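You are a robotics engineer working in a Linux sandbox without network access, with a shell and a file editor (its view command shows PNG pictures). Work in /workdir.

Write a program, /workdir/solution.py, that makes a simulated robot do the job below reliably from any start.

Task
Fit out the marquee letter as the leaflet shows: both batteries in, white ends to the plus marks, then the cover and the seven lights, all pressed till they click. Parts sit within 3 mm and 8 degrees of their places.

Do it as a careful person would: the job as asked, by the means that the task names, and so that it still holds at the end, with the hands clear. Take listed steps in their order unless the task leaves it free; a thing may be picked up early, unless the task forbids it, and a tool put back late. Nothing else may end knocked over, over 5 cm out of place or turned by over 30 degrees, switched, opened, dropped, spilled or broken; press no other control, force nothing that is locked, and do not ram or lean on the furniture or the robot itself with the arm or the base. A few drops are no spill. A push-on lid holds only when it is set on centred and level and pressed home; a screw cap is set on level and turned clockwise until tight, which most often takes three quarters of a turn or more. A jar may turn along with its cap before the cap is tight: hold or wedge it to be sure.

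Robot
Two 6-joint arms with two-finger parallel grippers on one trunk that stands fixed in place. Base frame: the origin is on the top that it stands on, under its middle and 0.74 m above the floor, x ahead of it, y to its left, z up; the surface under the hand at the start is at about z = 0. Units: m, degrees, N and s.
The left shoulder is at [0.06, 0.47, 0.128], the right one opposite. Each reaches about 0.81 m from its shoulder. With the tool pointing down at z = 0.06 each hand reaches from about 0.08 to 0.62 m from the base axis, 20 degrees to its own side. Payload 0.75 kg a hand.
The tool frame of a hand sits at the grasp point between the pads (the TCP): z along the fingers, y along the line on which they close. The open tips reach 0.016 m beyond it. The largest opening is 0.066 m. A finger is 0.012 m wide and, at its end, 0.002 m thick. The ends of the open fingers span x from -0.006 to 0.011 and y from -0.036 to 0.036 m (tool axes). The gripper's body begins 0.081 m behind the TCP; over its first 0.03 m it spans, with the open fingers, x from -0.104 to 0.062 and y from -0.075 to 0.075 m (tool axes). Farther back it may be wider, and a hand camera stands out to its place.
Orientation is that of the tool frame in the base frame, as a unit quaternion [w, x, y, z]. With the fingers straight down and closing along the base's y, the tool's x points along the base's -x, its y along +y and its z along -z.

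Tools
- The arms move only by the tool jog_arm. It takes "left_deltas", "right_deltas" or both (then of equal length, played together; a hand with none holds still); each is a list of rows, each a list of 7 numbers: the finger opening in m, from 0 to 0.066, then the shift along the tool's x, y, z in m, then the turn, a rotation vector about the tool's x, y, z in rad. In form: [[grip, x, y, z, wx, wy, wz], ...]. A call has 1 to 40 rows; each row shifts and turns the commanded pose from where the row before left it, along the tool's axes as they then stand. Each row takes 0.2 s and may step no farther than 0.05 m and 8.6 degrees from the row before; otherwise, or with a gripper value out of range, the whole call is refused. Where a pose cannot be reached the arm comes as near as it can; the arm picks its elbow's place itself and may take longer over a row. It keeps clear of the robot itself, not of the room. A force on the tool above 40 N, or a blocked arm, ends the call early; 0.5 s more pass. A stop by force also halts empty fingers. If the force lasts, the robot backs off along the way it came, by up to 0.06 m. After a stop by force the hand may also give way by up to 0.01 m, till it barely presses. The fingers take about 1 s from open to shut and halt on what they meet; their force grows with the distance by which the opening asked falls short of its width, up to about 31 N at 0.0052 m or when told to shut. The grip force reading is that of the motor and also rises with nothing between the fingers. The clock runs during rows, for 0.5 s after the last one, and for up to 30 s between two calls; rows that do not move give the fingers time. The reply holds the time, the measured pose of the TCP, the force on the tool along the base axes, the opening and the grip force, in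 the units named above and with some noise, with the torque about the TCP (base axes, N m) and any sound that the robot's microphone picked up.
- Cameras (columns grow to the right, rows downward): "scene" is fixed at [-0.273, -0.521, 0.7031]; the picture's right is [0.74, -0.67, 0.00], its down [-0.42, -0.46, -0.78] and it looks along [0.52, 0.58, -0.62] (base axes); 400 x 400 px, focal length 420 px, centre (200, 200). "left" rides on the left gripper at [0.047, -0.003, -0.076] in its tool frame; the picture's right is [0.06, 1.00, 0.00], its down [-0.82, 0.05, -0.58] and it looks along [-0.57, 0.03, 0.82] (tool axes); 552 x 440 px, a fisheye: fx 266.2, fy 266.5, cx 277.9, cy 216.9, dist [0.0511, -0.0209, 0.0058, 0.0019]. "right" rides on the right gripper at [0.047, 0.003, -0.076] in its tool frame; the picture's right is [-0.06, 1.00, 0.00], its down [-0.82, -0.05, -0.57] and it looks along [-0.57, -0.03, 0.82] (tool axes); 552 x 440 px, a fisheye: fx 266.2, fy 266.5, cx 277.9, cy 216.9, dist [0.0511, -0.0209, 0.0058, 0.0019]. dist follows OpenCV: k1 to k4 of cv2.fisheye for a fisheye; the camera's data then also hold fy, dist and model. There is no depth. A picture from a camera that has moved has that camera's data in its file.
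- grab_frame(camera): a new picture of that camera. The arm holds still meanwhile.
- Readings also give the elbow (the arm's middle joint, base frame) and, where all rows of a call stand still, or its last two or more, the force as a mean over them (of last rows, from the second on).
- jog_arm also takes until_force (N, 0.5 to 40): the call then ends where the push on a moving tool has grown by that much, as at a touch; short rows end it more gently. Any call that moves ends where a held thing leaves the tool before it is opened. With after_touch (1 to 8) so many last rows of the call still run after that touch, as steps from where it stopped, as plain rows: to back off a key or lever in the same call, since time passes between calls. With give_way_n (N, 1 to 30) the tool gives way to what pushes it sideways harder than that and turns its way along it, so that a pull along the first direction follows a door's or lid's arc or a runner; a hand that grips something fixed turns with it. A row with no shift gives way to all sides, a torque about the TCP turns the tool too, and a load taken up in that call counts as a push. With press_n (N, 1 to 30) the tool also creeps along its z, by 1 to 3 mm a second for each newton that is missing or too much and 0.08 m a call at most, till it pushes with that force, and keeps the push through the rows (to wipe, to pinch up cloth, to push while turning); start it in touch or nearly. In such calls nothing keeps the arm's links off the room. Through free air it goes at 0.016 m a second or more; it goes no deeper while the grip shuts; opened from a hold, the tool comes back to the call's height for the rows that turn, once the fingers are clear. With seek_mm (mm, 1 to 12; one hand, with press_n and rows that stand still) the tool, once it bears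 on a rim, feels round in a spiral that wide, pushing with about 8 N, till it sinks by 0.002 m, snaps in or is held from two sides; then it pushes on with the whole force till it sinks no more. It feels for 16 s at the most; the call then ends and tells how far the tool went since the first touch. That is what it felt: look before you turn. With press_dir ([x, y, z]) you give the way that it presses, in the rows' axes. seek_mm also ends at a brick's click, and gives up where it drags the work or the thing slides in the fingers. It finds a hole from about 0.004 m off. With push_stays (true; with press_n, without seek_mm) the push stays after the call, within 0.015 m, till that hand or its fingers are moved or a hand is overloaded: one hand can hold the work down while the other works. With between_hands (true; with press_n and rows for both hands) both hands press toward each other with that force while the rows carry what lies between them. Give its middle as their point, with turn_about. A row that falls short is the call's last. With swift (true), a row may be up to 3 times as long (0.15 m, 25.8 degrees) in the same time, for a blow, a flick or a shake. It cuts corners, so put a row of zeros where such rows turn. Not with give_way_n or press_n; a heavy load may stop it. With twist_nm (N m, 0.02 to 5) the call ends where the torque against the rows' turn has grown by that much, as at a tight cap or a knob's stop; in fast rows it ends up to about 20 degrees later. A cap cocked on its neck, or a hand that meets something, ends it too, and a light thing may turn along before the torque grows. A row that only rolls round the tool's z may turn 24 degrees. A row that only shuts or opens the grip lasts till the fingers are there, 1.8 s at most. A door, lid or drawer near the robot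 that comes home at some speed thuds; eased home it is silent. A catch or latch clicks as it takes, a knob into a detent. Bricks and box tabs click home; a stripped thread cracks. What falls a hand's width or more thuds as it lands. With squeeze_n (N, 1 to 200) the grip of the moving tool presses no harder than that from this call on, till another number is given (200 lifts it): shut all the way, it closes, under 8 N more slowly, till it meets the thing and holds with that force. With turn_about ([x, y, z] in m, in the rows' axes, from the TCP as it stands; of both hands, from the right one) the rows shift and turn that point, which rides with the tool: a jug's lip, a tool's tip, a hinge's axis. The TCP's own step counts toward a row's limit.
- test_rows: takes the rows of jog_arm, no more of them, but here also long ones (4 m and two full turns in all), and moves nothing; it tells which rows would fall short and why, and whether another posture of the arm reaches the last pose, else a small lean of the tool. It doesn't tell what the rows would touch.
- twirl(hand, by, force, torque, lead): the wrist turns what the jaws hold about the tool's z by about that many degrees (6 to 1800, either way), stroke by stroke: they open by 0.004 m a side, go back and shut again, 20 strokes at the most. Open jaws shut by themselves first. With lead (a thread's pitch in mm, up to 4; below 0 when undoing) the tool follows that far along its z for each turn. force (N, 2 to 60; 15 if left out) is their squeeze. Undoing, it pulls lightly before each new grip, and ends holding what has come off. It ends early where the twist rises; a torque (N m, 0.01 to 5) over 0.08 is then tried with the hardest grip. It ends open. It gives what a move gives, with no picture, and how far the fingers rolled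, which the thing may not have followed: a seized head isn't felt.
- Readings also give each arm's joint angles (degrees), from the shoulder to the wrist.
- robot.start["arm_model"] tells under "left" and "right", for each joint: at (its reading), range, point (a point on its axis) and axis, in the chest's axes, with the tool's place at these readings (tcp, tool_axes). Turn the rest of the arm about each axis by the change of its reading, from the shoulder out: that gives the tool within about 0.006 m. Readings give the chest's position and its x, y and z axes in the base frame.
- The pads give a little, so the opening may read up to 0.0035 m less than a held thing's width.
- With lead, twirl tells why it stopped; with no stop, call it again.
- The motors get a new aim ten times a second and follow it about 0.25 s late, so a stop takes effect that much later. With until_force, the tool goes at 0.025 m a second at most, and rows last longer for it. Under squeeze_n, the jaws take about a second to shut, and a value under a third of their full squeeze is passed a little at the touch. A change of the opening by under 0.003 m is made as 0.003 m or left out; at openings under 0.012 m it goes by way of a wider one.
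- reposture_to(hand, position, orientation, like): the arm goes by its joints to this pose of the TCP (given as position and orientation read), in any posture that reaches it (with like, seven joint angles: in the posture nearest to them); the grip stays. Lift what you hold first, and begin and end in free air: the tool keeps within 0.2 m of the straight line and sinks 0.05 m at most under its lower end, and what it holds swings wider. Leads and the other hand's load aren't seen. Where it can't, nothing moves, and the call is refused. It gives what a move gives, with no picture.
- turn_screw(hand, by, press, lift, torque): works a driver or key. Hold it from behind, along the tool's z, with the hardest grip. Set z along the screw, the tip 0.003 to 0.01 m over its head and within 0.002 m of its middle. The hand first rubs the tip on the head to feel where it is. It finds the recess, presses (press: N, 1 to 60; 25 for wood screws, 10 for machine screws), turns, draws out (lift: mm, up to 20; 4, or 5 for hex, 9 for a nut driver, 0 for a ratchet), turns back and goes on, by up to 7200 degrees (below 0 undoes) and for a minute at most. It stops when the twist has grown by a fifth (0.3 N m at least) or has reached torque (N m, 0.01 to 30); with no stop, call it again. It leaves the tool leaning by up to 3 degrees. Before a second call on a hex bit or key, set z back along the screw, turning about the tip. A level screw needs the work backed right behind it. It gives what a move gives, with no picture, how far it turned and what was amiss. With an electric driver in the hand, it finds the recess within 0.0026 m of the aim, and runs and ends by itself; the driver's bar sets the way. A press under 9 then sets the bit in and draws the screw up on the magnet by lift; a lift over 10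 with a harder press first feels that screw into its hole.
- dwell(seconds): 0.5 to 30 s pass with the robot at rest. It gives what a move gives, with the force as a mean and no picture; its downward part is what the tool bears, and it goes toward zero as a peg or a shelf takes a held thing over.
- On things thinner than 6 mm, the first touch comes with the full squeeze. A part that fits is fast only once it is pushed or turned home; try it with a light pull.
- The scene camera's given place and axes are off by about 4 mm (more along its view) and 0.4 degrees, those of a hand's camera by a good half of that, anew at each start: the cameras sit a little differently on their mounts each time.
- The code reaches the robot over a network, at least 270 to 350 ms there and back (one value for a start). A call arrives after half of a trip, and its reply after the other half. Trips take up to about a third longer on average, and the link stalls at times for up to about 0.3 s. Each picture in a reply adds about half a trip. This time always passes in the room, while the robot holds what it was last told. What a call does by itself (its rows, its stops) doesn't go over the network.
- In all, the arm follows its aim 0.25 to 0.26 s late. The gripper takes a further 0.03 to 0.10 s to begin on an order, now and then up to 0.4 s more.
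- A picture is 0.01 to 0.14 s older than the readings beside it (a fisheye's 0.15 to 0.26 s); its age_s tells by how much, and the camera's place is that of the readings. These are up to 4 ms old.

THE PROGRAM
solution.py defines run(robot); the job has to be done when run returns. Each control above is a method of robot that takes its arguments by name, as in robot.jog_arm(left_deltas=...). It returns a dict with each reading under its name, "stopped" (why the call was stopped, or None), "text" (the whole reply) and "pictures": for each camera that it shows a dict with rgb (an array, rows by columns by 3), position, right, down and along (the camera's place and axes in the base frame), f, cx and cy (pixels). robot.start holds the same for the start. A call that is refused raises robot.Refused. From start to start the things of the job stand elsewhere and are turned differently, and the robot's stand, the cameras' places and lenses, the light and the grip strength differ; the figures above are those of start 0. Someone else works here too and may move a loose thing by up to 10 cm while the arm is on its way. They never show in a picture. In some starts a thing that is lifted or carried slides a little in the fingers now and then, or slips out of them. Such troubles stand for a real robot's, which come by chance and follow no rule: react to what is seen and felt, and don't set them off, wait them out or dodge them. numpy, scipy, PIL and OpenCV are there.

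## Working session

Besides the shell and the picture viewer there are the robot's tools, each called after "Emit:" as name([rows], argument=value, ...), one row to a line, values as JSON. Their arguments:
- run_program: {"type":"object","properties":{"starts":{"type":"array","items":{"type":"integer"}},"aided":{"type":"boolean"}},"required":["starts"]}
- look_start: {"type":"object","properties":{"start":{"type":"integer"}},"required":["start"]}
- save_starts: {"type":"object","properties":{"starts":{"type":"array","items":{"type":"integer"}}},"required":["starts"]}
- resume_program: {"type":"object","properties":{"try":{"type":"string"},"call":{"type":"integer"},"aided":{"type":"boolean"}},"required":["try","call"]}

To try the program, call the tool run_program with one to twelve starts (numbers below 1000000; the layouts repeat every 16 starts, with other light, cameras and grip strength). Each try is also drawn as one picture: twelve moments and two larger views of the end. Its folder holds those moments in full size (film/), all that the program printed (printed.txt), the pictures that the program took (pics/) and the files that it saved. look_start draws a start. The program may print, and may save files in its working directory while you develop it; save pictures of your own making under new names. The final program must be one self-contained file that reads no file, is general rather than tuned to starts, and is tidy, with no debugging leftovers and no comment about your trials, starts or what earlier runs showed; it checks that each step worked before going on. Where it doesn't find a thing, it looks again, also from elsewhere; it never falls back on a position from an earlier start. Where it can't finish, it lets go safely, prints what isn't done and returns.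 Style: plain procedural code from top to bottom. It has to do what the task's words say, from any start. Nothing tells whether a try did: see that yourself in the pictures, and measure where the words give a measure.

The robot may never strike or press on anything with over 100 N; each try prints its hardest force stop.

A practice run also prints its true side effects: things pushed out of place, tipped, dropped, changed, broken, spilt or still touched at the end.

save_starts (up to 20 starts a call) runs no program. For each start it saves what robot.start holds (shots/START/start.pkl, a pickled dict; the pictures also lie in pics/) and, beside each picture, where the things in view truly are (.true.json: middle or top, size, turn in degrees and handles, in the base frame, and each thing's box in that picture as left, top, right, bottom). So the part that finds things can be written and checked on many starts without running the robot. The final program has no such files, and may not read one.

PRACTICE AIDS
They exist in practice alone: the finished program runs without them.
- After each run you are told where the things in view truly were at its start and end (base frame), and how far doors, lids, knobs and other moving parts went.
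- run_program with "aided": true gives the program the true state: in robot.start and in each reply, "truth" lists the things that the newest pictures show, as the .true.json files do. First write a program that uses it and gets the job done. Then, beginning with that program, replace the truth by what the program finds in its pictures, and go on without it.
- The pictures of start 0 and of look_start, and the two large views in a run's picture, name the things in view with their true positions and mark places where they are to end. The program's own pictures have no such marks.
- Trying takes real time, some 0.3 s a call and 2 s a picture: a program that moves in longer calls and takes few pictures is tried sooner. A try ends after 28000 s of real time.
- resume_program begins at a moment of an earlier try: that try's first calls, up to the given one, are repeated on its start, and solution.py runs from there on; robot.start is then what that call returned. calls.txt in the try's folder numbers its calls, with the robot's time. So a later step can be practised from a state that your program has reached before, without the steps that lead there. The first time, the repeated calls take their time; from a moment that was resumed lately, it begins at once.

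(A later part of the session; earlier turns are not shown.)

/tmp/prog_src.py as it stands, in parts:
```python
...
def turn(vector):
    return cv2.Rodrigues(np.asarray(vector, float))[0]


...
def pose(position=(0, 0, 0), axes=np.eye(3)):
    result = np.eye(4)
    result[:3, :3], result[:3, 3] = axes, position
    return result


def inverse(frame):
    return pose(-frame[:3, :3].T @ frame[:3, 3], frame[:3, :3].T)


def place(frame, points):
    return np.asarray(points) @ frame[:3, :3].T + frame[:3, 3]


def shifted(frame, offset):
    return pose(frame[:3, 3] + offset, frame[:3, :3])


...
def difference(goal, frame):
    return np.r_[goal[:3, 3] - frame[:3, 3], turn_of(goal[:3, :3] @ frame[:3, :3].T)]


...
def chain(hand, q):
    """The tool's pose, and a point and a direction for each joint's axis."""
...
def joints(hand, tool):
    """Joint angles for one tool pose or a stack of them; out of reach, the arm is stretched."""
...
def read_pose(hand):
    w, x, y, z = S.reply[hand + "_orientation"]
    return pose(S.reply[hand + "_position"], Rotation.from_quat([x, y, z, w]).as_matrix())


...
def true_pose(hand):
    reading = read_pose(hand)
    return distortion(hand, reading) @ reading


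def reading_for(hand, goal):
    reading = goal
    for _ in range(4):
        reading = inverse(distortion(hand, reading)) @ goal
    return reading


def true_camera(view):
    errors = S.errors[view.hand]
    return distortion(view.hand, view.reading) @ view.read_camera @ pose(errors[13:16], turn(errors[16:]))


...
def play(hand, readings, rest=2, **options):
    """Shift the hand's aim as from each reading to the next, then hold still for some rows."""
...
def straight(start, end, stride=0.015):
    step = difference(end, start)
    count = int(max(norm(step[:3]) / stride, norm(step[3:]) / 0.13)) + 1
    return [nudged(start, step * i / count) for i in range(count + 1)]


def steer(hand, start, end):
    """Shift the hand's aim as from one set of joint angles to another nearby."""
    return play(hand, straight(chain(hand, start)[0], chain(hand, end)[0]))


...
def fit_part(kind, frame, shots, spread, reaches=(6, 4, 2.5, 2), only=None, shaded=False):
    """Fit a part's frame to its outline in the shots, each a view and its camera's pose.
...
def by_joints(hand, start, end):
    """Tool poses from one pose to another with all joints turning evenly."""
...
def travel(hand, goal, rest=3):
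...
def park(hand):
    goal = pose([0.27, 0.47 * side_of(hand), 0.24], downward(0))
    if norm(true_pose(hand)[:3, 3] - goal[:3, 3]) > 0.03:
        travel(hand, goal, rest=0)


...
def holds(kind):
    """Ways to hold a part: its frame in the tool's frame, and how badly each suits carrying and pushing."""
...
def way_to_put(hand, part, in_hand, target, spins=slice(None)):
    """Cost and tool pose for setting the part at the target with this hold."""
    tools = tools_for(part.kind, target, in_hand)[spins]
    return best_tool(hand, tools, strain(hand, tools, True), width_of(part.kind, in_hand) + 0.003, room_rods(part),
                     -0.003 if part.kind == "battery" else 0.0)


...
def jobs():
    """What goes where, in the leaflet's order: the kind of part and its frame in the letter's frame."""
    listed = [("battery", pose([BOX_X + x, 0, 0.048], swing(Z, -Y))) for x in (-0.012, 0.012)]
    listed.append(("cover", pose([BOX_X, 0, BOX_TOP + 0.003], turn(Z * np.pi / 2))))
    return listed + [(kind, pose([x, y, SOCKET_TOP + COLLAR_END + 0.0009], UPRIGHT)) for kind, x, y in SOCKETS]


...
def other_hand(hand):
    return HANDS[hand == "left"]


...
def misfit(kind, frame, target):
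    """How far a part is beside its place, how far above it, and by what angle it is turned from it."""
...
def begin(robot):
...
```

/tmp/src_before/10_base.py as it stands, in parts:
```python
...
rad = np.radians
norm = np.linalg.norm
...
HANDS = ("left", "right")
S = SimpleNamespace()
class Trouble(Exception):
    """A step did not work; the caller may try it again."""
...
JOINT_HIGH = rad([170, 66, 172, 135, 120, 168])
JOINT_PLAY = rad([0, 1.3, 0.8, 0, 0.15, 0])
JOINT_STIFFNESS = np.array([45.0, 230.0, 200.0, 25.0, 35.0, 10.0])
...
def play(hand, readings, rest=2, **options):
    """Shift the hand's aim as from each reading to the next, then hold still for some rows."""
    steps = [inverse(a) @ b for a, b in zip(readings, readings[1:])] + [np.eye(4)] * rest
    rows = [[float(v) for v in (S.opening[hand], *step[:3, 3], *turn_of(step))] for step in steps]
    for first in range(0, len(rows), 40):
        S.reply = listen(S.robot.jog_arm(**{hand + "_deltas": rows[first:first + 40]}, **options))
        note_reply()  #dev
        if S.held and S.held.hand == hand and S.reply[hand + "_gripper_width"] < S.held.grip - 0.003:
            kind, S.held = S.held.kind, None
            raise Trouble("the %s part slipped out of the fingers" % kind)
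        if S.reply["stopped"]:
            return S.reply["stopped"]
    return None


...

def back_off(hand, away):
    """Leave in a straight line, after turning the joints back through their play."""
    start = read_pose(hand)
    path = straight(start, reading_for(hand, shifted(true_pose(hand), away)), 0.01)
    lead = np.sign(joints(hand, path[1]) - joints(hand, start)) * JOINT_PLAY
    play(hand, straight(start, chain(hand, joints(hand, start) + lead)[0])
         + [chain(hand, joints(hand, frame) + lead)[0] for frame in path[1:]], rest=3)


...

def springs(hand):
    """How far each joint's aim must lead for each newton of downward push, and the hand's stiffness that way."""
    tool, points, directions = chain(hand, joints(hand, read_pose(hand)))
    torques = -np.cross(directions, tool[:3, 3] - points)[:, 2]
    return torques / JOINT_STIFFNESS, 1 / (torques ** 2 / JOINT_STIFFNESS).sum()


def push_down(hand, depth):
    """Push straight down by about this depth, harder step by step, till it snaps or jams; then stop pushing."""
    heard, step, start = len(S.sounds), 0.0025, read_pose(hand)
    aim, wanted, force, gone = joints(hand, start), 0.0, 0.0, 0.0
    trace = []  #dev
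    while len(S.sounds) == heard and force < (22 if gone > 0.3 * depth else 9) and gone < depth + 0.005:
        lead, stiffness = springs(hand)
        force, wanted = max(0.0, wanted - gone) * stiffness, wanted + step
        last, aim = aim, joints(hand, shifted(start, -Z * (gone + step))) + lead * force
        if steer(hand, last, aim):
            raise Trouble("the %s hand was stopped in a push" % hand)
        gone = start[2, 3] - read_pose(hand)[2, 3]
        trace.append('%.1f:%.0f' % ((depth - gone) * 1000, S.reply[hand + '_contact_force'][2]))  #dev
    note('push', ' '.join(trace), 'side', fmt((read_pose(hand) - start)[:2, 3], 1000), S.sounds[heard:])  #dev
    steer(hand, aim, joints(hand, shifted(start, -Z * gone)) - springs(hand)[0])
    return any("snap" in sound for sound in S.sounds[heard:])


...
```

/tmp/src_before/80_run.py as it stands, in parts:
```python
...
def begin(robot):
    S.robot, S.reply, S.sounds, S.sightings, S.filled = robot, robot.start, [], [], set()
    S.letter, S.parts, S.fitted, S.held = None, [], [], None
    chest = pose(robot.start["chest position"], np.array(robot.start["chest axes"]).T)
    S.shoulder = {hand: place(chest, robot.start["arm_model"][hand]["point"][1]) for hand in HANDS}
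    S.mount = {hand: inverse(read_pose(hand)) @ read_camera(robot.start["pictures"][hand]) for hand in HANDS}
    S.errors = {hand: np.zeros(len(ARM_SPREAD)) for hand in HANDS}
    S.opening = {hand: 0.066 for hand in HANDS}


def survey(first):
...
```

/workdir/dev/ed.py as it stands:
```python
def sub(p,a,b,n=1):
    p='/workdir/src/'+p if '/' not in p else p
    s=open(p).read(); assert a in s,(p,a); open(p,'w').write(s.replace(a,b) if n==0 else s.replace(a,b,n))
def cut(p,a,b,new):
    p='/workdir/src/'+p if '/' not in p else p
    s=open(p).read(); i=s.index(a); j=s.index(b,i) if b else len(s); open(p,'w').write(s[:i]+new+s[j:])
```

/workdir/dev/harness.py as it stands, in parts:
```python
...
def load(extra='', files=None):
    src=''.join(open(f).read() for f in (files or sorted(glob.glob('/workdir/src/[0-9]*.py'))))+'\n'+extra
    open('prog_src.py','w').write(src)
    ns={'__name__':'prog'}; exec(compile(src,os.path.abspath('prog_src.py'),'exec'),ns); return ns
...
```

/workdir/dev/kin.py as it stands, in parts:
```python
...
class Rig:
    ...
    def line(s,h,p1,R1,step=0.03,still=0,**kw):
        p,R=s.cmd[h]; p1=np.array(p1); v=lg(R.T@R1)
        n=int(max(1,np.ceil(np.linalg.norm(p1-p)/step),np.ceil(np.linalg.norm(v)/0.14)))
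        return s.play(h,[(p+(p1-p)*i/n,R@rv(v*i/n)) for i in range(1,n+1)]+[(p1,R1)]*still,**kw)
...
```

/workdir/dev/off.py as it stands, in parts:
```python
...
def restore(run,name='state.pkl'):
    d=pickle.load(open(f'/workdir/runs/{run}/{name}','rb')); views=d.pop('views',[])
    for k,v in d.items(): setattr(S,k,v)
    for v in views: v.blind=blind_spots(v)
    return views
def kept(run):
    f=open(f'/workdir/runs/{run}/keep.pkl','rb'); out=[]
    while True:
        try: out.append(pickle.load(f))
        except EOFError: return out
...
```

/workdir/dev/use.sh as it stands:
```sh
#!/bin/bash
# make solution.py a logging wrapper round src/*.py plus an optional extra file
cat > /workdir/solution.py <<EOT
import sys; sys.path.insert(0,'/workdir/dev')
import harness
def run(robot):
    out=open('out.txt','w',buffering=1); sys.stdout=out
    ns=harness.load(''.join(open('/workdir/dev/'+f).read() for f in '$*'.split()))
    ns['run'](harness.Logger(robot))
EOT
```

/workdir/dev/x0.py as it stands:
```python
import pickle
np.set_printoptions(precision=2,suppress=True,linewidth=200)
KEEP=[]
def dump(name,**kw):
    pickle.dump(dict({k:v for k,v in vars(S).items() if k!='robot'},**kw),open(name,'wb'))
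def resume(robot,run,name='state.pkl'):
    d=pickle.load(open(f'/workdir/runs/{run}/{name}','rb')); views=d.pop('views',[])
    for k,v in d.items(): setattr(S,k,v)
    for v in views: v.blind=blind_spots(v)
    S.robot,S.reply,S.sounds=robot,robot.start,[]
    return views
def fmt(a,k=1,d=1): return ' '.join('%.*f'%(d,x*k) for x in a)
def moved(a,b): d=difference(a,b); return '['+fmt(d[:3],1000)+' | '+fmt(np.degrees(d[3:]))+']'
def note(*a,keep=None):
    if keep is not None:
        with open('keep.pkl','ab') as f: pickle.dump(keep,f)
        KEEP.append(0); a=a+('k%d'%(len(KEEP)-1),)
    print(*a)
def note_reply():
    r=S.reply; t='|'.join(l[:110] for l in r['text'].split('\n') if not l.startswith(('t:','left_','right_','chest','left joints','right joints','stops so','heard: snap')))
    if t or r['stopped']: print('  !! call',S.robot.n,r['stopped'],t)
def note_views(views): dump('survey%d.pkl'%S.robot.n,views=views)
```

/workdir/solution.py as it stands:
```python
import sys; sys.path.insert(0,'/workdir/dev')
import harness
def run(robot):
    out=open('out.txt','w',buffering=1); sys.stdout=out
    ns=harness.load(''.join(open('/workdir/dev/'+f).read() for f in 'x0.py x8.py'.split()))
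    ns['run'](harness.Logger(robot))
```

View /workdir/v/a.png

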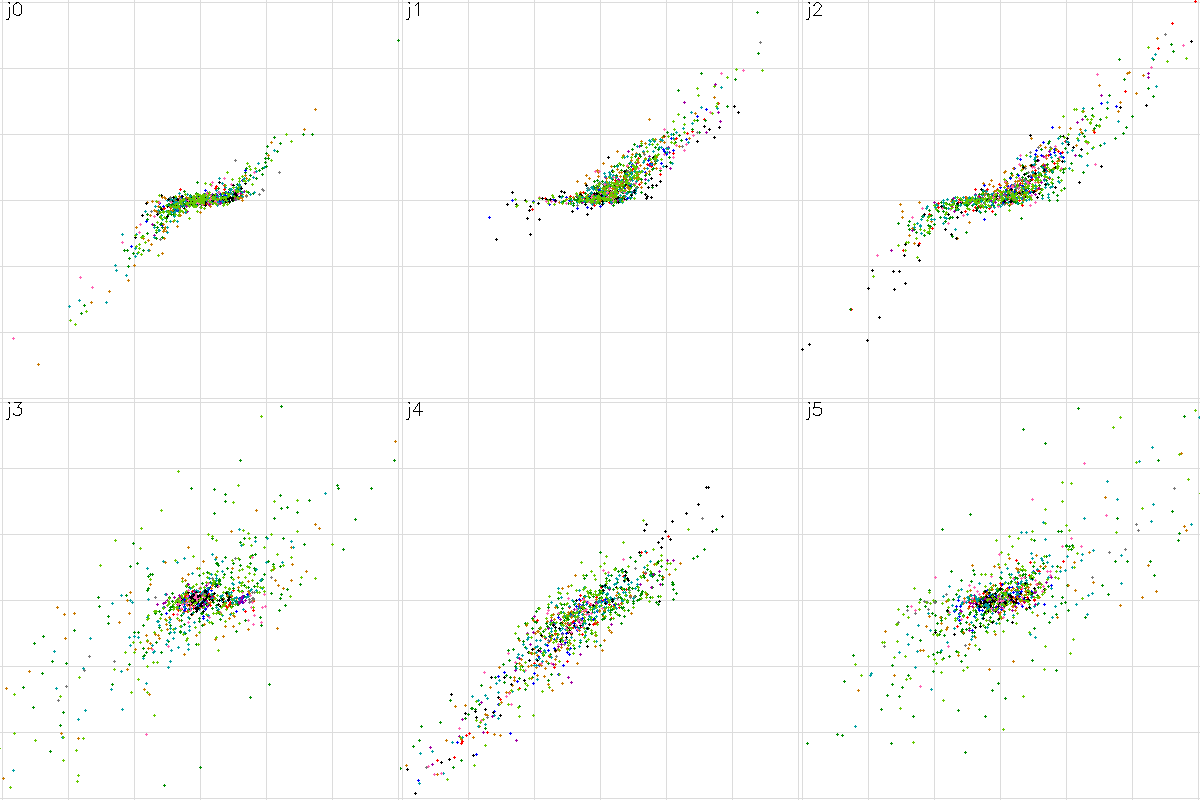

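```bash
cd /workdir; cat > dev/x9.py <<'E'
BAND=rad([0.4,0.7,0.55,0.05,0.1,0.05])
def jac(hand,tip):
    tool,points,directions=chain(hand,joints(hand,read_pose(hand)))
    return np.c_[np.cross(directions,place(tool,tip)-points),directions].T
def ctl(name,hand,goal,away,tip):
    left=lambda share: place(goal,tip)+away*share-place(true_pose(hand),tip)
    qn=lambda: joints(hand,read_pose(hand))
    good=lambda: norm(left(0)[:2])<0.0008 and abs(left(0)[2])<0.002
    shift=lambda d: play(hand,straight(read_pose(hand),shifted(read_pose(hand),d)))
    q0=qn(); g=reading_for(hand,shifted(goal,away*.75)); want=joints(hand,g)-q0
    play(hand,straight(read_pose(hand),g))
    slack=np.clip(want-(qn()-q0)+S.slack,-BAND,BAND)
    for step,share in enumerate((.5,.3,.16,.07)+(0,)*10):
        if step>4 and good(): break
        e=left(share)
        if name=='A': shift(e)
        elif name=='B': shift(e*(1 if step<2 else .6 if step>3 else np.array([.6,.6,.9])))
        else:
            J=jac(hand,tip); r=difference(goal,true_pose(hand))[3:]
            if name=='D': W=np.r_[1/.0005,1/.0005,1/.001,[1/rad(1)]*3]; lam=1/rad([1,1,1,3,3,3])
            if name in 'CE': W=np.r_[1/.0005,1/.0005,1/.0015,[1/rad(1.5)]*3]; lam=1/rad([.25,.15,.4,2,2,2])*(1 if step>1 else .3)
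            nominal=np.linalg.solve(J,np.r_[0,0,e[2]*(step<5),0,0,0])
            A=J*W[:,None]; dq=nominal+np.linalg.solve(A.T@A+np.diag(lam**2),A.T@(W*(np.r_[e,r]-J@nominal)))
            cmd=dq.copy()
            if name in 'DE':
                cmd+=np.where(abs(dq)>rad(.06),np.sign(dq)*BAND*.8-slack,0)*(np.sign(dq)*slack<BAND*.8)
            q0=qn(); steer(hand,q0,q0+cmd); slack=np.clip(slack+cmd-(qn()-q0),-BAND,BAND)
    out=[step,norm(left(0)[:2])*1000,left(0)[2]*1000,np.degrees(norm(difference(goal,true_pose(hand))[3:]))]
    for _ in range(2): shift(-Z*.0025); out.append(norm(left(0)[:2])*1000)
    return out
def run(robot):
    import os
    begin(robot); s=int(os.environ.get('X','0'))
    rng=np.random.default_rng(int(abs(robot.start['left_position'][0])*1e4))
    S.letter=pose([rng.uniform(.27,.35),rng.uniform(-.05,.05),0.0],turn(Z*rng.uniform(-.1,.1)))
    R=[]
    for hand in HANDS:
        park(other_hand(hand)); S.opening[hand]=.02
        for index in (0,2,3,6,8,9):
            kind,spot=jobs()[index]; in_hand=holds(kind)[0][0]; target=S.letter@spot
            tool=way_to_put(hand,SimpleNamespace(kind=kind),in_hand,target)[1]
            if tool is None: continue
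            tip=place(inverse(tool)@target,Z*STEM_END*(index>2)); goal=shifted(tool,Z*.05)
            for name in NAMES:
                play(hand,[read_pose(hand)]+[f for f in by_joints(hand,read_pose(hand),shifted(goal,np.r_[rng.uniform(-.03,.03,2),.06]))],rest=0) if name!=NAMES[0] else travel(hand,shifted(goal,np.r_[rng.uniform(-.03,.03,2),.06]))
                q0=joints(hand,read_pose(hand)); g=shifted(goal,Z*.027+np.r_[rng.normal(0,.002,2),0]); play(hand,[read_pose(hand)]+by_joints(hand,read_pose(hand),g),rest=3)
                S.slack=np.clip(joints(hand,g)-q0,-BAND,BAND)
                R.append((name,hand,index,np.degrees(joints(hand,goal))[2],*ctl(name,hand,goal,Z*.024,tip)))
                pickle.dump(R,open('ctl.pkl','wb'))
NAMES='ABCDE'
E
cat > dev/t_ctl.py <<'E'
import sys,glob,pickle,numpy as np
R=[r for f in glob.glob('/workdir/runs/%s*/ctl.pkl'%sys.argv[1]) for r in pickle.load(open(f,'rb'))]
for n in sorted({r[0] for r in R}):
    A=np.array([r[4:] for r in R if r[0]==n]); p=lambda a:' '.join('%.1f'%x for x in np.percentile(abs(a),[50,90,100]))
    print(n,len(A),'steps',p(A[:,0]+1),'| lat',p(A[:,1]),'| z',p(A[:,2]),'| ang',p(A[:,3]),'| +1',p(A[:,4]),'| +2',p(A[:,5]))
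E
dev/use.sh x0.py x9.py
```

```text
(no output)
```

Emit:
run_program(starts=[39,32,44,35])

```text
start 39: the program ran to its end; ended at 1225 s after 793 calls; force stops 0; side effects: none; picture: runs/020_start39/film.png
truly, at the start (base frame, m): purple battery middle [0.11, 0.18, 0.018], turned -124.0 degrees; purple battery middle [0.224, 0.171, 0.018], turned 3.0 degrees; battery cover middle [0.317, 0.142, 0.021], turned -78.0 degrees; yellow globe light middle [0.113, -0.192, 0.02], turned -123.0 degrees; yellow globe light middle [0.299, -0.275, 0.02], turned -94.0 degrees; yellow globe light middle [0.136, -0.272, 0.02], turned -156.0 degrees; yellow globe light middle [0.197, -0.396, 0.009], turned -74.0 degrees; green globe light middle [0.278, -0.322, 0.02], turned 3.0 degrees; green globe light middle [0.184, -0.172, 0.02], turned 24.0 degrees; blue globe light middle [0.32, -0.169, 0.02], turned 84.0 degrees; red marquee letter middle [0.242, -0.05, 0.034], turned -90.0 degrees; marquee work board middle [0.243, -0.05, 0.012], turned -90.0 degrees
truly, at the end (base frame, m): purple battery middle [0.11, 0.18, 0.018], turned -124.0 degrees; purple battery middle [0.224, 0.171, 0.018], turned 3.0 degrees; battery cover middle [0.317, 0.142, 0.021], turned -78.0 degrees; yellow globe light middle [0.113, -0.192, 0.02], turned -123.0 degrees; yellow globe light middle [0.136, -0.272, 0.02], turned -156.0 degrees; yellow globe light middle [0.197, -0.396, 0.009], turned -74.0 degrees; green globe light middle [0.184, -0.172, 0.02], turned 24.0 degrees; blue globe light middle [0.32, -0.169, 0.02], turned 84.0 degrees; red marquee letter middle [0.242, -0.05, 0.034], turned -90.0 degrees; marquee work board middle [0.243, -0.05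, 0.012], turned -90.0 degrees; marquee leaflet middle [0.501, 0.003, 0.133], turned -90.0 degrees

start 32: the program crashed; ended at 88 s after 54 calls; force stops 0; side effects: none; picture: runs/020_start32/film.png
truly, at the start (base frame, m): purple battery middle [0.223, 0.185, 0.022], turned -90.0 degrees; purple battery middle [0.247, 0.244, 0.018], turned 170.0 degrees; battery cover middle [0.332, 0.213, 0.021], turned 61.0 degrees; yellow globe light middle [0.169, -0.155, 0.02], turned 167.0 degrees; yellow globe light middle [0.345, -0.12, 0.02], turned 72.0 degrees; yellow globe light middle [0.14, -0.206, 0.009], turned 127.0 degrees; yellow globe light middle [0.138, -0.28, 0.009], turned -144.0 degrees; green globe light middle [0.321, -0.223, 0.02], turned -3.0 degrees; green globe light middle [0.344, -0.291, 0.02], turned -33.0 degrees; blue globe light middle [0.279, -0.167, 0.032], turned -90.0 degrees; red marquee letter middle [0.292, 0.0, 0.034], turned -90.0 degrees; marquee work board middle [0.293, 0.0, 0.012], turned -90.0 degrees; marquee leaflet middle [0.555, 0.008, 0.133], turned -89.0 degrees
truly, at the end (base frame, m): purple battery middle [0.223, 0.185, 0.022], turned -90.0 degrees; purple battery middle [0.247, 0.244, 0.018], turned 170.0 degrees; battery cover middle [0.332, 0.213, 0.021], turned 61.0 degrees; yellow globe light middle [0.169, -0.155, 0.02], turned 167.0 degrees; yellow globe light middle [0.345, -0.12, 0.02], turned 72.0 degrees; yellow globe light middle [0.14, -0.206, 0.009], turned 127.0 degrees; yellow globe light middle [0.138, -0.28, 0.009], turned -144.0 degrees; green globe light middle [0.321, -0.223, 0.02], turned -3.0 degrees; green globe light middle [0.344, -0.291, 0.02], turned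 -33.0 degrees; blue globe light middle [0.279, -0.167, 0.032], turned -90.0 degrees; red marquee letter middle [0.292, 0.0, 0.034], turned -90.0 degrees; marquee work board middle [0.293, 0.0, 0.012], turned -90.0 degrees; marquee leaflet middle [0.555, 0.008, 0.133], turned -89.0 degrees
Traceback (most recent call last):
  File "solution.py", line 6, in run
    ns['run'](harness.Logger(robot))
    ~~~~~~~~~^^^^^^^^^^^^^^^^^^^^^^^
  File "/workdir/runs/020_start32/prog_src.py", line 1531, in run
    play(hand,[read_pose(hand)]+[f for f in by_joints(hand,read_pose(hand),shifted(goal,np.r_[rng.uniform(-.03,.03,2),.06]))],rest=0) if name!=NAMES[0] else travel(hand,shifted(goal,np.r_[rng.uniform(-.03,.03,2),.06]))
                                                                                                                                                             ~~~~~~^^^^^^^^^^^^^^^^^^^^^^^^^^^^^^^^^^^^^^^^^^^^^^^^^^^^^^^
  File "/workdir/runs/020_start32/prog_src.py", line 793, in travel
    raise Trouble("no clear way for the %s hand" % hand)
prog.Trouble: no clear way for the left hand

start 44: the program crashed; ended at 88 s after 54 calls; force stops 0; side effects: none; picture: runs/020_start44/film.png
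truly, at the start (base frame, m): purple battery middle [0.139, 0.218, 0.018], turned -10.0 degrees; purple battery middle [0.088, -0.089, 0.007], turned 62.0 degrees; battery cover middle [0.331, 0.153, 0.021], turned 89.0 degrees; yellow globe light middle [0.283, -0.278, 0.02], turned -60.0 degrees; yellow globe light middle [0.314, -0.127, 0.02], turned -2.0 degrees; yellow globe light middle [0.07, -0.188, 0.009], turned 125.0 degrees; yellow globe light middle [0.11, -0.269, 0.019], turned -138.0 degrees; green globe light middle [0.227, -0.294, 0.02], turned -80.0 degrees; green globe light middle [0.186, -0.123, 0.02], turned 28.0 degrees; blue globe light middle [0.287, -0.222, 0.02], turned -58.0 degrees; marquee leaflet middle [0.523, 0.054, 0.133], turned -88.0 degrees; red marquee letter middle [0.242, 0.0, 0.034], turned -90.0 degrees; marquee work board middle [0.243, 0.0, 0.012], turned -90.0 degrees
truly, at the end (base frame, m): purple battery middle [0.139, 0.218, 0.018], turned -10.0 degrees; purple battery middle [0.088, -0.089, 0.007], turned 62.0 degrees; battery cover middle [0.331, 0.153, 0.021], turned 89.0 degrees; yellow globe light middle [0.283, -0.278, 0.02], turned -60.0 degrees; yellow globe light middle [0.314, -0.127, 0.02], turned -2.0 degrees; yellow globe light middle [0.07, -0.188, 0.009], turned 125.0 degrees; yellow globe light middle [0.11, -0.269, 0.019], turned -138.0 degrees; green globe light middle [0.227, -0.294, 0.02], turned -80.0 degrees; green globe light middle [0.186, -0.123, 0.02], turned 28.0 degrees; blue globe light middle [0.287, -0.222, 0.02], turned -58.0 degrees; red marquee letter middle [0.242, 0.0, 0.034], turned -90.0 degrees; marquee work board middle [0.243, 0.0, 0.012], turned -90.0 degrees; marquee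 leaflet middle [0.523, 0.054, 0.133], turned -88.0 degrees
Traceback (most recent call last):
  File "solution.py", line 6, in run
    ns['run'](harness.Logger(robot))
    ~~~~~~~~~^^^^^^^^^^^^^^^^^^^^^^^
  File "/workdir/runs/020_start44/prog_src.py", line 1531, in run
    play(hand,[read_pose(hand)]+[f for f in by_joints(hand,read_pose(hand),shifted(goal,np.r_[rng.uniform(-.03,.03,2),.06]))],rest=0) if name!=NAMES[0] else travel(hand,shifted(goal,np.r_[rng.uniform(-.03,.03,2),.06]))
                                                                                                                                                             ~~~~~~^^^^^^^^^^^^^^^^^^^^^^^^^^^^^^^^^^^^^^^^^^^^^^^^^^^^^^^
  File "/workdir/runs/020_start44/prog_src.py", line 793, in travel
    raise Trouble("no clear way for the %s hand" % hand)
prog.Trouble: no clear way for the left hand

start 35: the program crashed; ended at 3 s after 1 calls; force stops 0; side effects: none; picture: runs/020_start35/film.png
truly, at the start (base frame, m): purple battery middle [0.16, 0.246, 0.018], turned -112.0 degrees; purple battery middle [0.215, 0.218, 0.018], turned -157.0 degrees; battery cover middle [0.36, 0.192, 0.021], turned 158.0 degrees; yellow globe light middle [0.205, -0.187, 0.02], turned -139.0 degrees; yellow globe light middle [0.344, -0.223, 0.02], turned -107.0 degrees; yellow globe light middle [0.201, -0.227, 0.02], turned -17.0 degrees; yellow globe light middle [0.132, -0.256, 0.009], turned -168.0 degrees; green globe light middle [0.277, -0.287, 0.02], turned -66.0 degrees; green globe light middle [0.279, -0.235, 0.032], turned -90.0 degrees; blue globe light middle [0.278, -0.122, 0.02], turned 34.0 degrees; red marquee letter middle [0.292, 0.0, 0.034], turned -90.0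 degrees; marquee work board middle [0.293, 0.0, 0.012], turned -90.0 degrees; marquee leaflet middle [0.556, 0.073, 0.133], turned -89.0 degrees
truly, at the end (base frame, m): purple battery middle [0.16, 0.246, 0.018], turned -112.0 degrees; purple battery middle [0.215, 0.218, 0.018], turned -157.0 degrees; battery cover middle [0.36, 0.192, 0.021], turned 158.0 degrees; yellow globe light middle [0.205, -0.187, 0.02], turned -139.0 degrees; yellow globe light middle [0.344, -0.223, 0.02], turned -107.0 degrees; yellow globe light middle [0.201, -0.227, 0.02], turned -17.0 degrees; yellow globe light middle [0.132, -0.256, 0.009], turned -168.0 degrees; green globe light middle [0.277, -0.287, 0.02], turned -66.0 degrees; green globe light middle [0.279, -0.235, 0.032], turned -90.0 degrees; blue globe light middle [0.278, -0.122, 0.02], turned 34.0 degrees; red marquee letter middle [0.292, 0.0, 0.034], turned -90.0 degrees; marquee work board middle [0.293, 0.0, 0.012], turned -90.0 degrees; marquee leaflet middle [0.556, 0.073, 0.133], turned -89.0 degrees
Traceback (most recent call last):
  File "solution.py", line 6, in run
    ns['run'](harness.Logger(robot))
    ~~~~~~~~~^^^^^^^^^^^^^^^^^^^^^^^
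  File "/workdir/runs/020_start35/prog_src.py", line 1531, in run
    play(hand,[read_pose(hand)]+[f for f in by_joints(hand,read_pose(hand),shifted(goal,np.r_[rng.uniform(-.03,.03,2),.06]))],rest=0) if name!=NAMES[0] else travel(hand,shifted(goal,np.r_[rng.uniform(-.03,.03,2),.06]))
                                                                                                                                                             ~~~~~~^^^^^^^^^^^^^^^^^^^^^^^^^^^^^^^^^^^^^^^^^^^^^^^^^^^^^^^
  File "/workdir/runs/020_start35/prog_src.py", line 793, in travel
    raise Trouble("no clear way for the %s hand" % hand)
prog.Trouble: no clear way for the left hand
```

```bash
cd /workdir; python dev/t_ctl.py 020
```

```text
A 14 steps 10.0 14.0 14.0 | lat 0.7 1.1 1.9 | z 0.6 1.4 4.2 | ang 0.8 1.1 1.3 | +1 1.1 1.8 2.1 | +2 1.6 2.8 3.6
B 14 steps 11.0 14.0 14.0 | lat 0.7 0.8 2.1 | z 0.7 1.9 2.0 | ang 0.7 1.1 1.6 | +1 1.2 2.0 2.4 | +2 1.5 2.5 2.8
C 14 steps 7.0 13.0 14.0 | lat 0.5 0.7 0.8 | z 0.9 1.4 1.8 | ang 0.9 1.2 1.3 | +1 0.8 1.9 2.2 | +2 1.3 3.1 3.5
D 14 steps 8.0 10.0 11.0 | lat 0.5 0.7 0.8 | z 0.9 1.4 1.6 | ang 0.3 0.5 1.0 | +1 0.9 1.4 2.4 | +2 1.2 2.5 2.6
E 14 steps 7.5 9.7 13.0 | lat 0.6 0.7 0.7 | z 0.9 1.4 1.9 | ang 0.6 0.9 1.0 | +1 1.1 1.8 2.7 | +2 1.2 2.7 2.9
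```

```bash
cd /workdir; cat > /tmp/e.py <<'E'
import sys; sys.path.insert(0,'/workdir/dev')
from ed import *
sub('10_base.py','JOINT_PLAY = rad([0, 1.3, 0.8, 0, 0.15, 0])','JOINT_PLAY = rad([0.4, 0.7, 0.55, 0.05, 0.1, 0.05])')
sub('10_base.py','''    for first in range(0, len(rows), 40):
''','''    for turns in np.diff([joints(hand, frame) for frame in readings], axis=0) if readings else []:
        S.slack[hand] = np.clip(S.slack[hand] + turns, -JOINT_PLAY, JOINT_PLAY)
    for first in range(0, len(rows), 40):
''')
cut('10_base.py','def back_off(hand, away):','def springs','''def through_play(hand, turns):
    """The angles by which the joints' aims must first cross their play before the joints turn this way."""
    return np.sign(turns) * np.maximum(0.8 * JOINT_PLAY - np.sign(turns) * S.slack[hand], 0) * (abs(turns) > rad(0.06))


def back_off(hand, away):
    """Leave in a straight line."""
    start = read_pose(hand)
    path = straight(start, reading_for(hand, shifted(true_pose(hand), away)), 0.01)
    lead = through_play(hand, joints(hand, path[1]) - joints(hand, start))
    play(hand, straight(start, chain(hand, joints(hand, start) + lead)[0])
         + [chain(hand, joints(hand, frame) + lead)[0] for frame in path[1:]], rest=3)


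def creep(hand, miss, tip):
    """Make good a small shift of a point of the tool and a small turn, sparing the joints that stick."""
    start, slack = joints(hand, read_pose(hand)), S.slack[hand]
    tool, points, directions = chain(hand, start)
    slopes = np.c_[np.cross(directions, place(tool, tip) - points), directions].T
    turns = np.linalg.solve(slopes, np.r_[0, 0, miss[2], 0, 0, 0])
    weighted = slopes.T / np.r_[0.0005, 0.0005, 0.001, rad([1, 1, 1])] ** 2
    turns += np.linalg.solve(weighted @ slopes + np.diag(rad([1, 1, 1, 3, 3, 3]) ** -2), weighted @ (miss - slopes @ turns))
    turns += through_play(hand, turns)
    if steer(hand, start, start + turns):
        raise Trouble("the %s hand met something" % hand)
    S.slack[hand] = np.clip(slack + turns - (joints(hand, read_pose(hand)) - start), -JOINT_PLAY, JOINT_PLAY)


def approach(hand, goal, away, tip=np.zeros(3)):
    """Bring a point of the tool to where the goal has it, in ever shorter steps; gives what is left to go."""
    for step, share in enumerate((0.75, 0.5, 0.3, 0.16, 0.07) + (0,) * 10):
        tool = true_pose(hand)
        left = place(goal, tip) - place(tool, tip)
        if step > 5 and norm(left * [1, 1, 0.5]) < 0.0009 + 0.0001 * max(0, step - 9):
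            break
        creep(hand, np.r_[left + away * share, difference(goal, tool)[3:]], tip)
    left = place(goal, tip) - place(true_pose(hand), tip)
    note('approach', step, fmt(-left, 1000), 'a%.1f' % np.degrees(norm(difference(goal, true_pose(hand))[3:])))  #dev
    return left


''')
sub('10_base.py','''    aim, wanted, force, gone = joints(hand, start), 0.0, 0.0, 0.0
''','''    aim, wanted, force, gone = joints(hand, start), 0.0, 0.0, 0.0
    aim -= through_play(hand, joints(hand, shifted(start, -Z * step)) - aim)
''')
sub('80_run.py','''    S.opening = {hand: 0.066 for hand in HANDS}
''','''    S.opening = {hand: 0.066 for hand in HANDS}
    S.slack = {hand: np.zeros(6) for hand in HANDS}
''')
E
python /tmp/e.py; cat > dev/x9.py <<'E'
def ctl(name,hand,goal,away,tip):
    left=lambda: place(goal,tip)-place(true_pose(hand),tip); n=S.robot.n
    approach(hand,goal,away,tip)
    out=[S.robot.n-n-1,norm(left()[:2])*1000,left()[2]*1000,np.degrees(norm(difference(goal,true_pose(hand))[3:]))]
    start=read_pose(hand); aim=joints(hand,start)
    if name=='A': aim-=through_play(hand,joints(hand,shifted(start,-Z*.0025))-aim)
    for k in (1,2):
        if name=='C': creep(hand,np.r_[left()*[1,1,0]-Z*.0025,0,0,0],tip)
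        else: last,aim=aim,joints(hand,shifted(start,-Z*.0025*k)); steer(hand,last,aim)
        out.append(norm(left()[:2])*1000)
    return out
def run(robot):
    begin(robot)
    rng=np.random.default_rng(int(abs(robot.start['left_position'][0])*1e4))
    S.letter=pose([rng.uniform(.25,.33),rng.uniform(-.05,.05),0.0],turn(Z*rng.uniform(-.1,.1)))
    R=[]
    for hand in HANDS:
        park(other_hand(hand)); S.opening[hand]=.02
        for index in (0,2,3,6,8,9):
            kind,spot=jobs()[index]; in_hand=holds(kind)[0][0]; target=S.letter@spot
            tool=way_to_put(hand,SimpleNamespace(kind=kind),in_hand,target)[1]
            if tool is None: continue
            tip=place(inverse(tool)@target,Z*STEM_END*(index>2)); goal=shifted(tool,Z*.04)
            for name in 'ABC':
                try:
                    travel(hand,shifted(goal,np.r_[rng.uniform(-.03,.01),rng.uniform(-.03,.03),.05]),rest=0)
                    travel(hand,shifted(goal,Z*.027+np.r_[rng.normal(0,.002,2),0]))
                except Trouble: continue
                R.append((name,hand,index,np.degrees(joints(hand,goal))[2],*ctl(name,hand,goal,Z*.024,tip)))
                pickle.dump(R,open('ctl.pkl','wb'))
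E
dev/use.sh x0.py x9.py
```

```text
(no output)
```

Emit:
run_program(starts=[39,32,44])

```text
start 39: the program ran to its end; ended at 680 s after 429 calls; force stops 0; side effects: none; picture: runs/021_start39/film.png
truly, at the start (base frame, m): purple battery middle [0.11, 0.18, 0.018], turned -124.0 degrees; purple battery middle [0.224, 0.171, 0.018], turned 3.0 degrees; battery cover middle [0.317, 0.142, 0.021], turned -78.0 degrees; yellow globe light middle [0.113, -0.192, 0.02], turned -123.0 degrees; yellow globe light middle [0.299, -0.275, 0.02], turned -94.0 degrees; yellow globe light middle [0.136, -0.272, 0.02], turned -156.0 degrees; yellow globe light middle [0.197, -0.396, 0.009], turned -74.0 degrees; green globe light middle [0.278, -0.322, 0.02], turned 3.0 degrees; green globe light middle [0.184, -0.172, 0.02], turned 24.0 degrees; blue globe light middle [0.32, -0.169, 0.02], turned 84.0 degrees; red marquee letter middle [0.242, -0.05, 0.034], turned -90.0 degrees; marquee work board middle [0.243, -0.05, 0.012], turned -90.0 degrees
truly, at the end (base frame, m): purple battery middle [0.11, 0.18, 0.018], turned -124.0 degrees; purple battery middle [0.224, 0.171, 0.018], turned 3.0 degrees; battery cover middle [0.317, 0.142, 0.021], turned -78.0 degrees; yellow globe light middle [0.113, -0.192, 0.02], turned -123.0 degrees; yellow globe light middle [0.136, -0.272, 0.02], turned -156.0 degrees; yellow globe light middle [0.197, -0.396, 0.009], turned -74.0 degrees; green globe light middle [0.278, -0.322, 0.02], turned 3.0 degrees; green globe light middle [0.184, -0.172, 0.02], turned 24.0 degrees; red marquee letter middle [0.242, -0.05, 0.034], turned -90.0 degrees; marquee work board middle [0.243, -0.05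, 0.012], turned -90.0 degrees; marquee leaflet middle [0.501, 0.003, 0.133], turned -90.0 degrees

start 32: the program ran to its end; ended at 726 s after 453 calls; force stops 0; side effects: none; picture: runs/021_start32/film.png
truly, at the start (base frame, m): purple battery middle [0.223, 0.185, 0.022], turned -90.0 degrees; purple battery middle [0.247, 0.244, 0.018], turned 170.0 degrees; battery cover middle [0.332, 0.213, 0.021], turned 61.0 degrees; yellow globe light middle [0.169, -0.155, 0.02], turned 167.0 degrees; yellow globe light middle [0.345, -0.12, 0.02], turned 72.0 degrees; yellow globe light middle [0.14, -0.206, 0.009], turned 127.0 degrees; yellow globe light middle [0.138, -0.28, 0.009], turned -144.0 degrees; green globe light middle [0.321, -0.223, 0.02], turned -3.0 degrees; green globe light middle [0.344, -0.291, 0.02], turned -33.0 degrees; blue globe light middle [0.279, -0.167, 0.032], turned -90.0 degrees; red marquee letter middle [0.292, 0.0, 0.034], turned -90.0 degrees; marquee work board middle [0.293, 0.0, 0.012], turned -90.0 degrees; marquee leaflet middle [0.555, 0.008, 0.133], turned -89.0 degrees
truly, at the end (base frame, m): purple battery middle [0.223, 0.185, 0.022], turned -90.0 degrees; purple battery middle [0.247, 0.244, 0.018], turned 170.0 degrees; battery cover middle [0.332, 0.213, 0.021], turned 61.0 degrees; yellow globe light middle [0.169, -0.155, 0.02], turned 167.0 degrees; yellow globe light middle [0.345, -0.12, 0.02], turned 72.0 degrees; yellow globe light middle [0.14, -0.206, 0.009], turned 127.0 degrees; yellow globe light middle [0.138, -0.28, 0.009], turned -144.0 degrees; green globe light middle [0.321, -0.223, 0.02], turned -3.0 degrees; green globe light middle [0.344, -0.291, 0.02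], turned -33.0 degrees; blue globe light middle [0.279, -0.167, 0.032], turned -90.0 degrees; red marquee letter middle [0.292, 0.0, 0.034], turned -90.0 degrees; marquee work board middle [0.293, 0.0, 0.012], turned -90.0 degrees; marquee leaflet middle [0.555, 0.008, 0.133], turned -89.0 degrees

start 44: the program ran to its end; ended at 693 s after 445 calls; force stops 0; side effects: none; picture: runs/021_start44/film.png
truly, at the start (base frame, m): purple battery middle [0.139, 0.218, 0.018], turned -10.0 degrees; purple battery middle [0.088, -0.089, 0.007], turned 62.0 degrees; battery cover middle [0.331, 0.153, 0.021], turned 89.0 degrees; yellow globe light middle [0.283, -0.278, 0.02], turned -60.0 degrees; yellow globe light middle [0.314, -0.127, 0.02], turned -2.0 degrees; yellow globe light middle [0.07, -0.188, 0.009], turned 125.0 degrees; yellow globe light middle [0.11, -0.269, 0.019], turned -138.0 degrees; green globe light middle [0.227, -0.294, 0.02], turned -80.0 degrees; green globe light middle [0.186, -0.123, 0.02], turned 28.0 degrees; blue globe light middle [0.287, -0.222, 0.02], turned -58.0 degrees; marquee leaflet middle [0.523, 0.054, 0.133], turned -88.0 degrees; red marquee letter middle [0.242, 0.0, 0.034], turned -90.0 degrees; marquee work board middle [0.243, 0.0, 0.012], turned -90.0 degrees
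truly, at the end (base frame, m): purple battery middle [0.139, 0.218, 0.018], turned -10.0 degrees; purple battery middle [0.088, -0.089, 0.007], turned 62.0 degrees; battery cover middle [0.331, 0.153, 0.021], turned 89.0 degrees; yellow globe light middle [0.283, -0.278, 0.02], turned -60.0 degrees; yellow globe light middle [0.314, -0.127, 0.02], turned -2.0 degrees; yellow globe light middle [0.11, -0.269, 0.019], turned -138.0 degrees; green globe light middle [0.227, -0.294, 0.02], turned -80.0 degrees; green globe light middle [0.186, -0.123, 0.02], turned 28.0 degrees; blue globe light middle [0.287, -0.222, 0.02], turned -58.0 degrees; marquee work board middle [0.243, 0.0, 0.012], turned -90.0 degrees; red marquee letter middle [0.242, 0.0, 0.034], turned -90.0 degrees; marquee leaflet middle [0.523, 0.054, 0.133], turned -88.0 degrees
```

```bash
cd /workdir; python dev/t_ctl.py 021
```

```text
A 36 steps 7.0 12.5 15.0 | lat 0.5 0.9 1.0 | z 0.5 1.0 1.5 | ang 0.2 0.4 0.5 | +1 0.9 1.8 2.2 | +2 1.0 1.7 2.1
B 36 steps 8.5 11.5 14.0 | lat 0.6 0.8 1.0 | z 0.5 1.1 1.3 | ang 0.3 0.4 0.6 | +1 1.0 1.8 2.0 | +2 2.0 3.1 3.8
C 36 steps 7.0 10.0 13.0 | lat 0.6 0.8 1.1 | z 0.5 1.0 1.2 | ang 0.3 0.5 0.8 | +1 0.8 1.8 3.1 | +2 1.0 2.1 3.6
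```

```bash
cd /workdir; cat > /tmp/c.py <<'E'
import sys; sys.path.insert(0,'/workdir/dev')
from off import *
import re
for run in ('019_start32','019_start35','019_start36','019_start39','019_start44'):
    restore(run); K=kept(run); L=open('/workdir/runs/%s/out.txt'%run).read().split('\n')
    ids=[int(L[i-1].split('k')[-1]) for i,l in enumerate(L) if l.startswith('seated')]; s=run[9:]
    for (kind,spot),i in zip(jobs(),ids):
        v,cam,k,F=K[i][:4]; T=S.letter@spot; cam=true_camera(v)
        f,q=fit_part(kind,T,[(v,cam)],np.repeat((.002,.05),3),shaded=True); b,a,an=misfit(kind,f,T)
        s+=' | %s %.2f %.1f %.1f %.0f'%(kind[0],q,b*1000,a*1000,np.degrees(an))
    print(s)
E
python /tmp/c.py; grep -c pop runs/019*/out.txt; grep -h "^in hand" runs/019*/out.txt | awk '{print $3}' | sort -n | awk '{a[NR]=$1} END{print a[1],a[2],a[3],a[int(NR*.1)],a[int(NR*.5)],NR}'
```

```text
32 | b 0.88 0.8 -0.0 1 | b 0.94 1.2 -1.2 3 | c 0.92 1.0 -0.4 1 | b 0.59 2.4 0.6 4 | g 0.57 0.8 1.0 5 | g 0.66 1.7 -0.3 3 | y 0.71 0.9 0.1 0 | y 0.72 1.1 0.3 0 | y 0.68 1.2 0.4 2 | y 0.68 0.7 0.5 2
35 | b 0.71 0.4 0.3 1 | b 0.87 0.7 -0.3 1 | c 0.84 2.0 -0.1 3 | b 0.70 1.1 0.1 1 | g 0.65 0.7 -0.3 1 | g 0.60 2.1 0.1 4 | y 0.67 1.3 0.4 2 | y 0.71 2.0 0.7 4 | y 0.57 1.9 0.3 4 | y 0.62 1.0 0.5 3
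36 | b 0.83 0.6 -0.1 1 | b 0.88 0.3 -0.0 1 | c 0.82 0.6 -0.4 1 | b 0.69 1.2 0.8 1 | g 0.45 2.6 1.0 3 | g 0.57 2.3 0.5 4 | y 0.64 1.2 -0.0 1 | y 0.67 1.7 0.4 2 | y 0.61 1.8 -0.2 2 | y 0.66 1.0 0.7 0
39 | b 0.83 0.2 -1.4 2 | b 0.85 0.3 -0.0 1 | c 0.78 0.4 0.1 0 | b 0.75 2.6 0.9 4 | g 0.55 2.6 1.3 4 | g 0.66 2.4 0.6 5 | y 0.63 0.8 0.7 1 | y 0.66 2.0 1.4 0 | y 0.71 0.6 0.3 3 | y 0.74 1.5 0.3 2
44 | b 0.80 0.5 0.7 1 | b 1.00 1.0 1.1 1 | c 0.89 0.3 -0.7 1 | b 0.67 1.1 0.6 1 | g 0.70 1.7 0.6 2 | g 0.49 1.9 0.2 1 | y 0.74 1.9 1.4 2 | y 0.71 2.0 1.0 2 | y 0.70 1.5 0.0 1 | y 0.73 0.9 0.8 1
runs/019_start32/out.txt:0
runs/019_start34/out.txt:0
runs/019_start35/out.txt:0
runs/019_start36/out.txt:0
runs/019_start39/out.txt:0
runs/019_start44/out.txt:0
0.23 0.31 0.37 0.56 0.79 151
```

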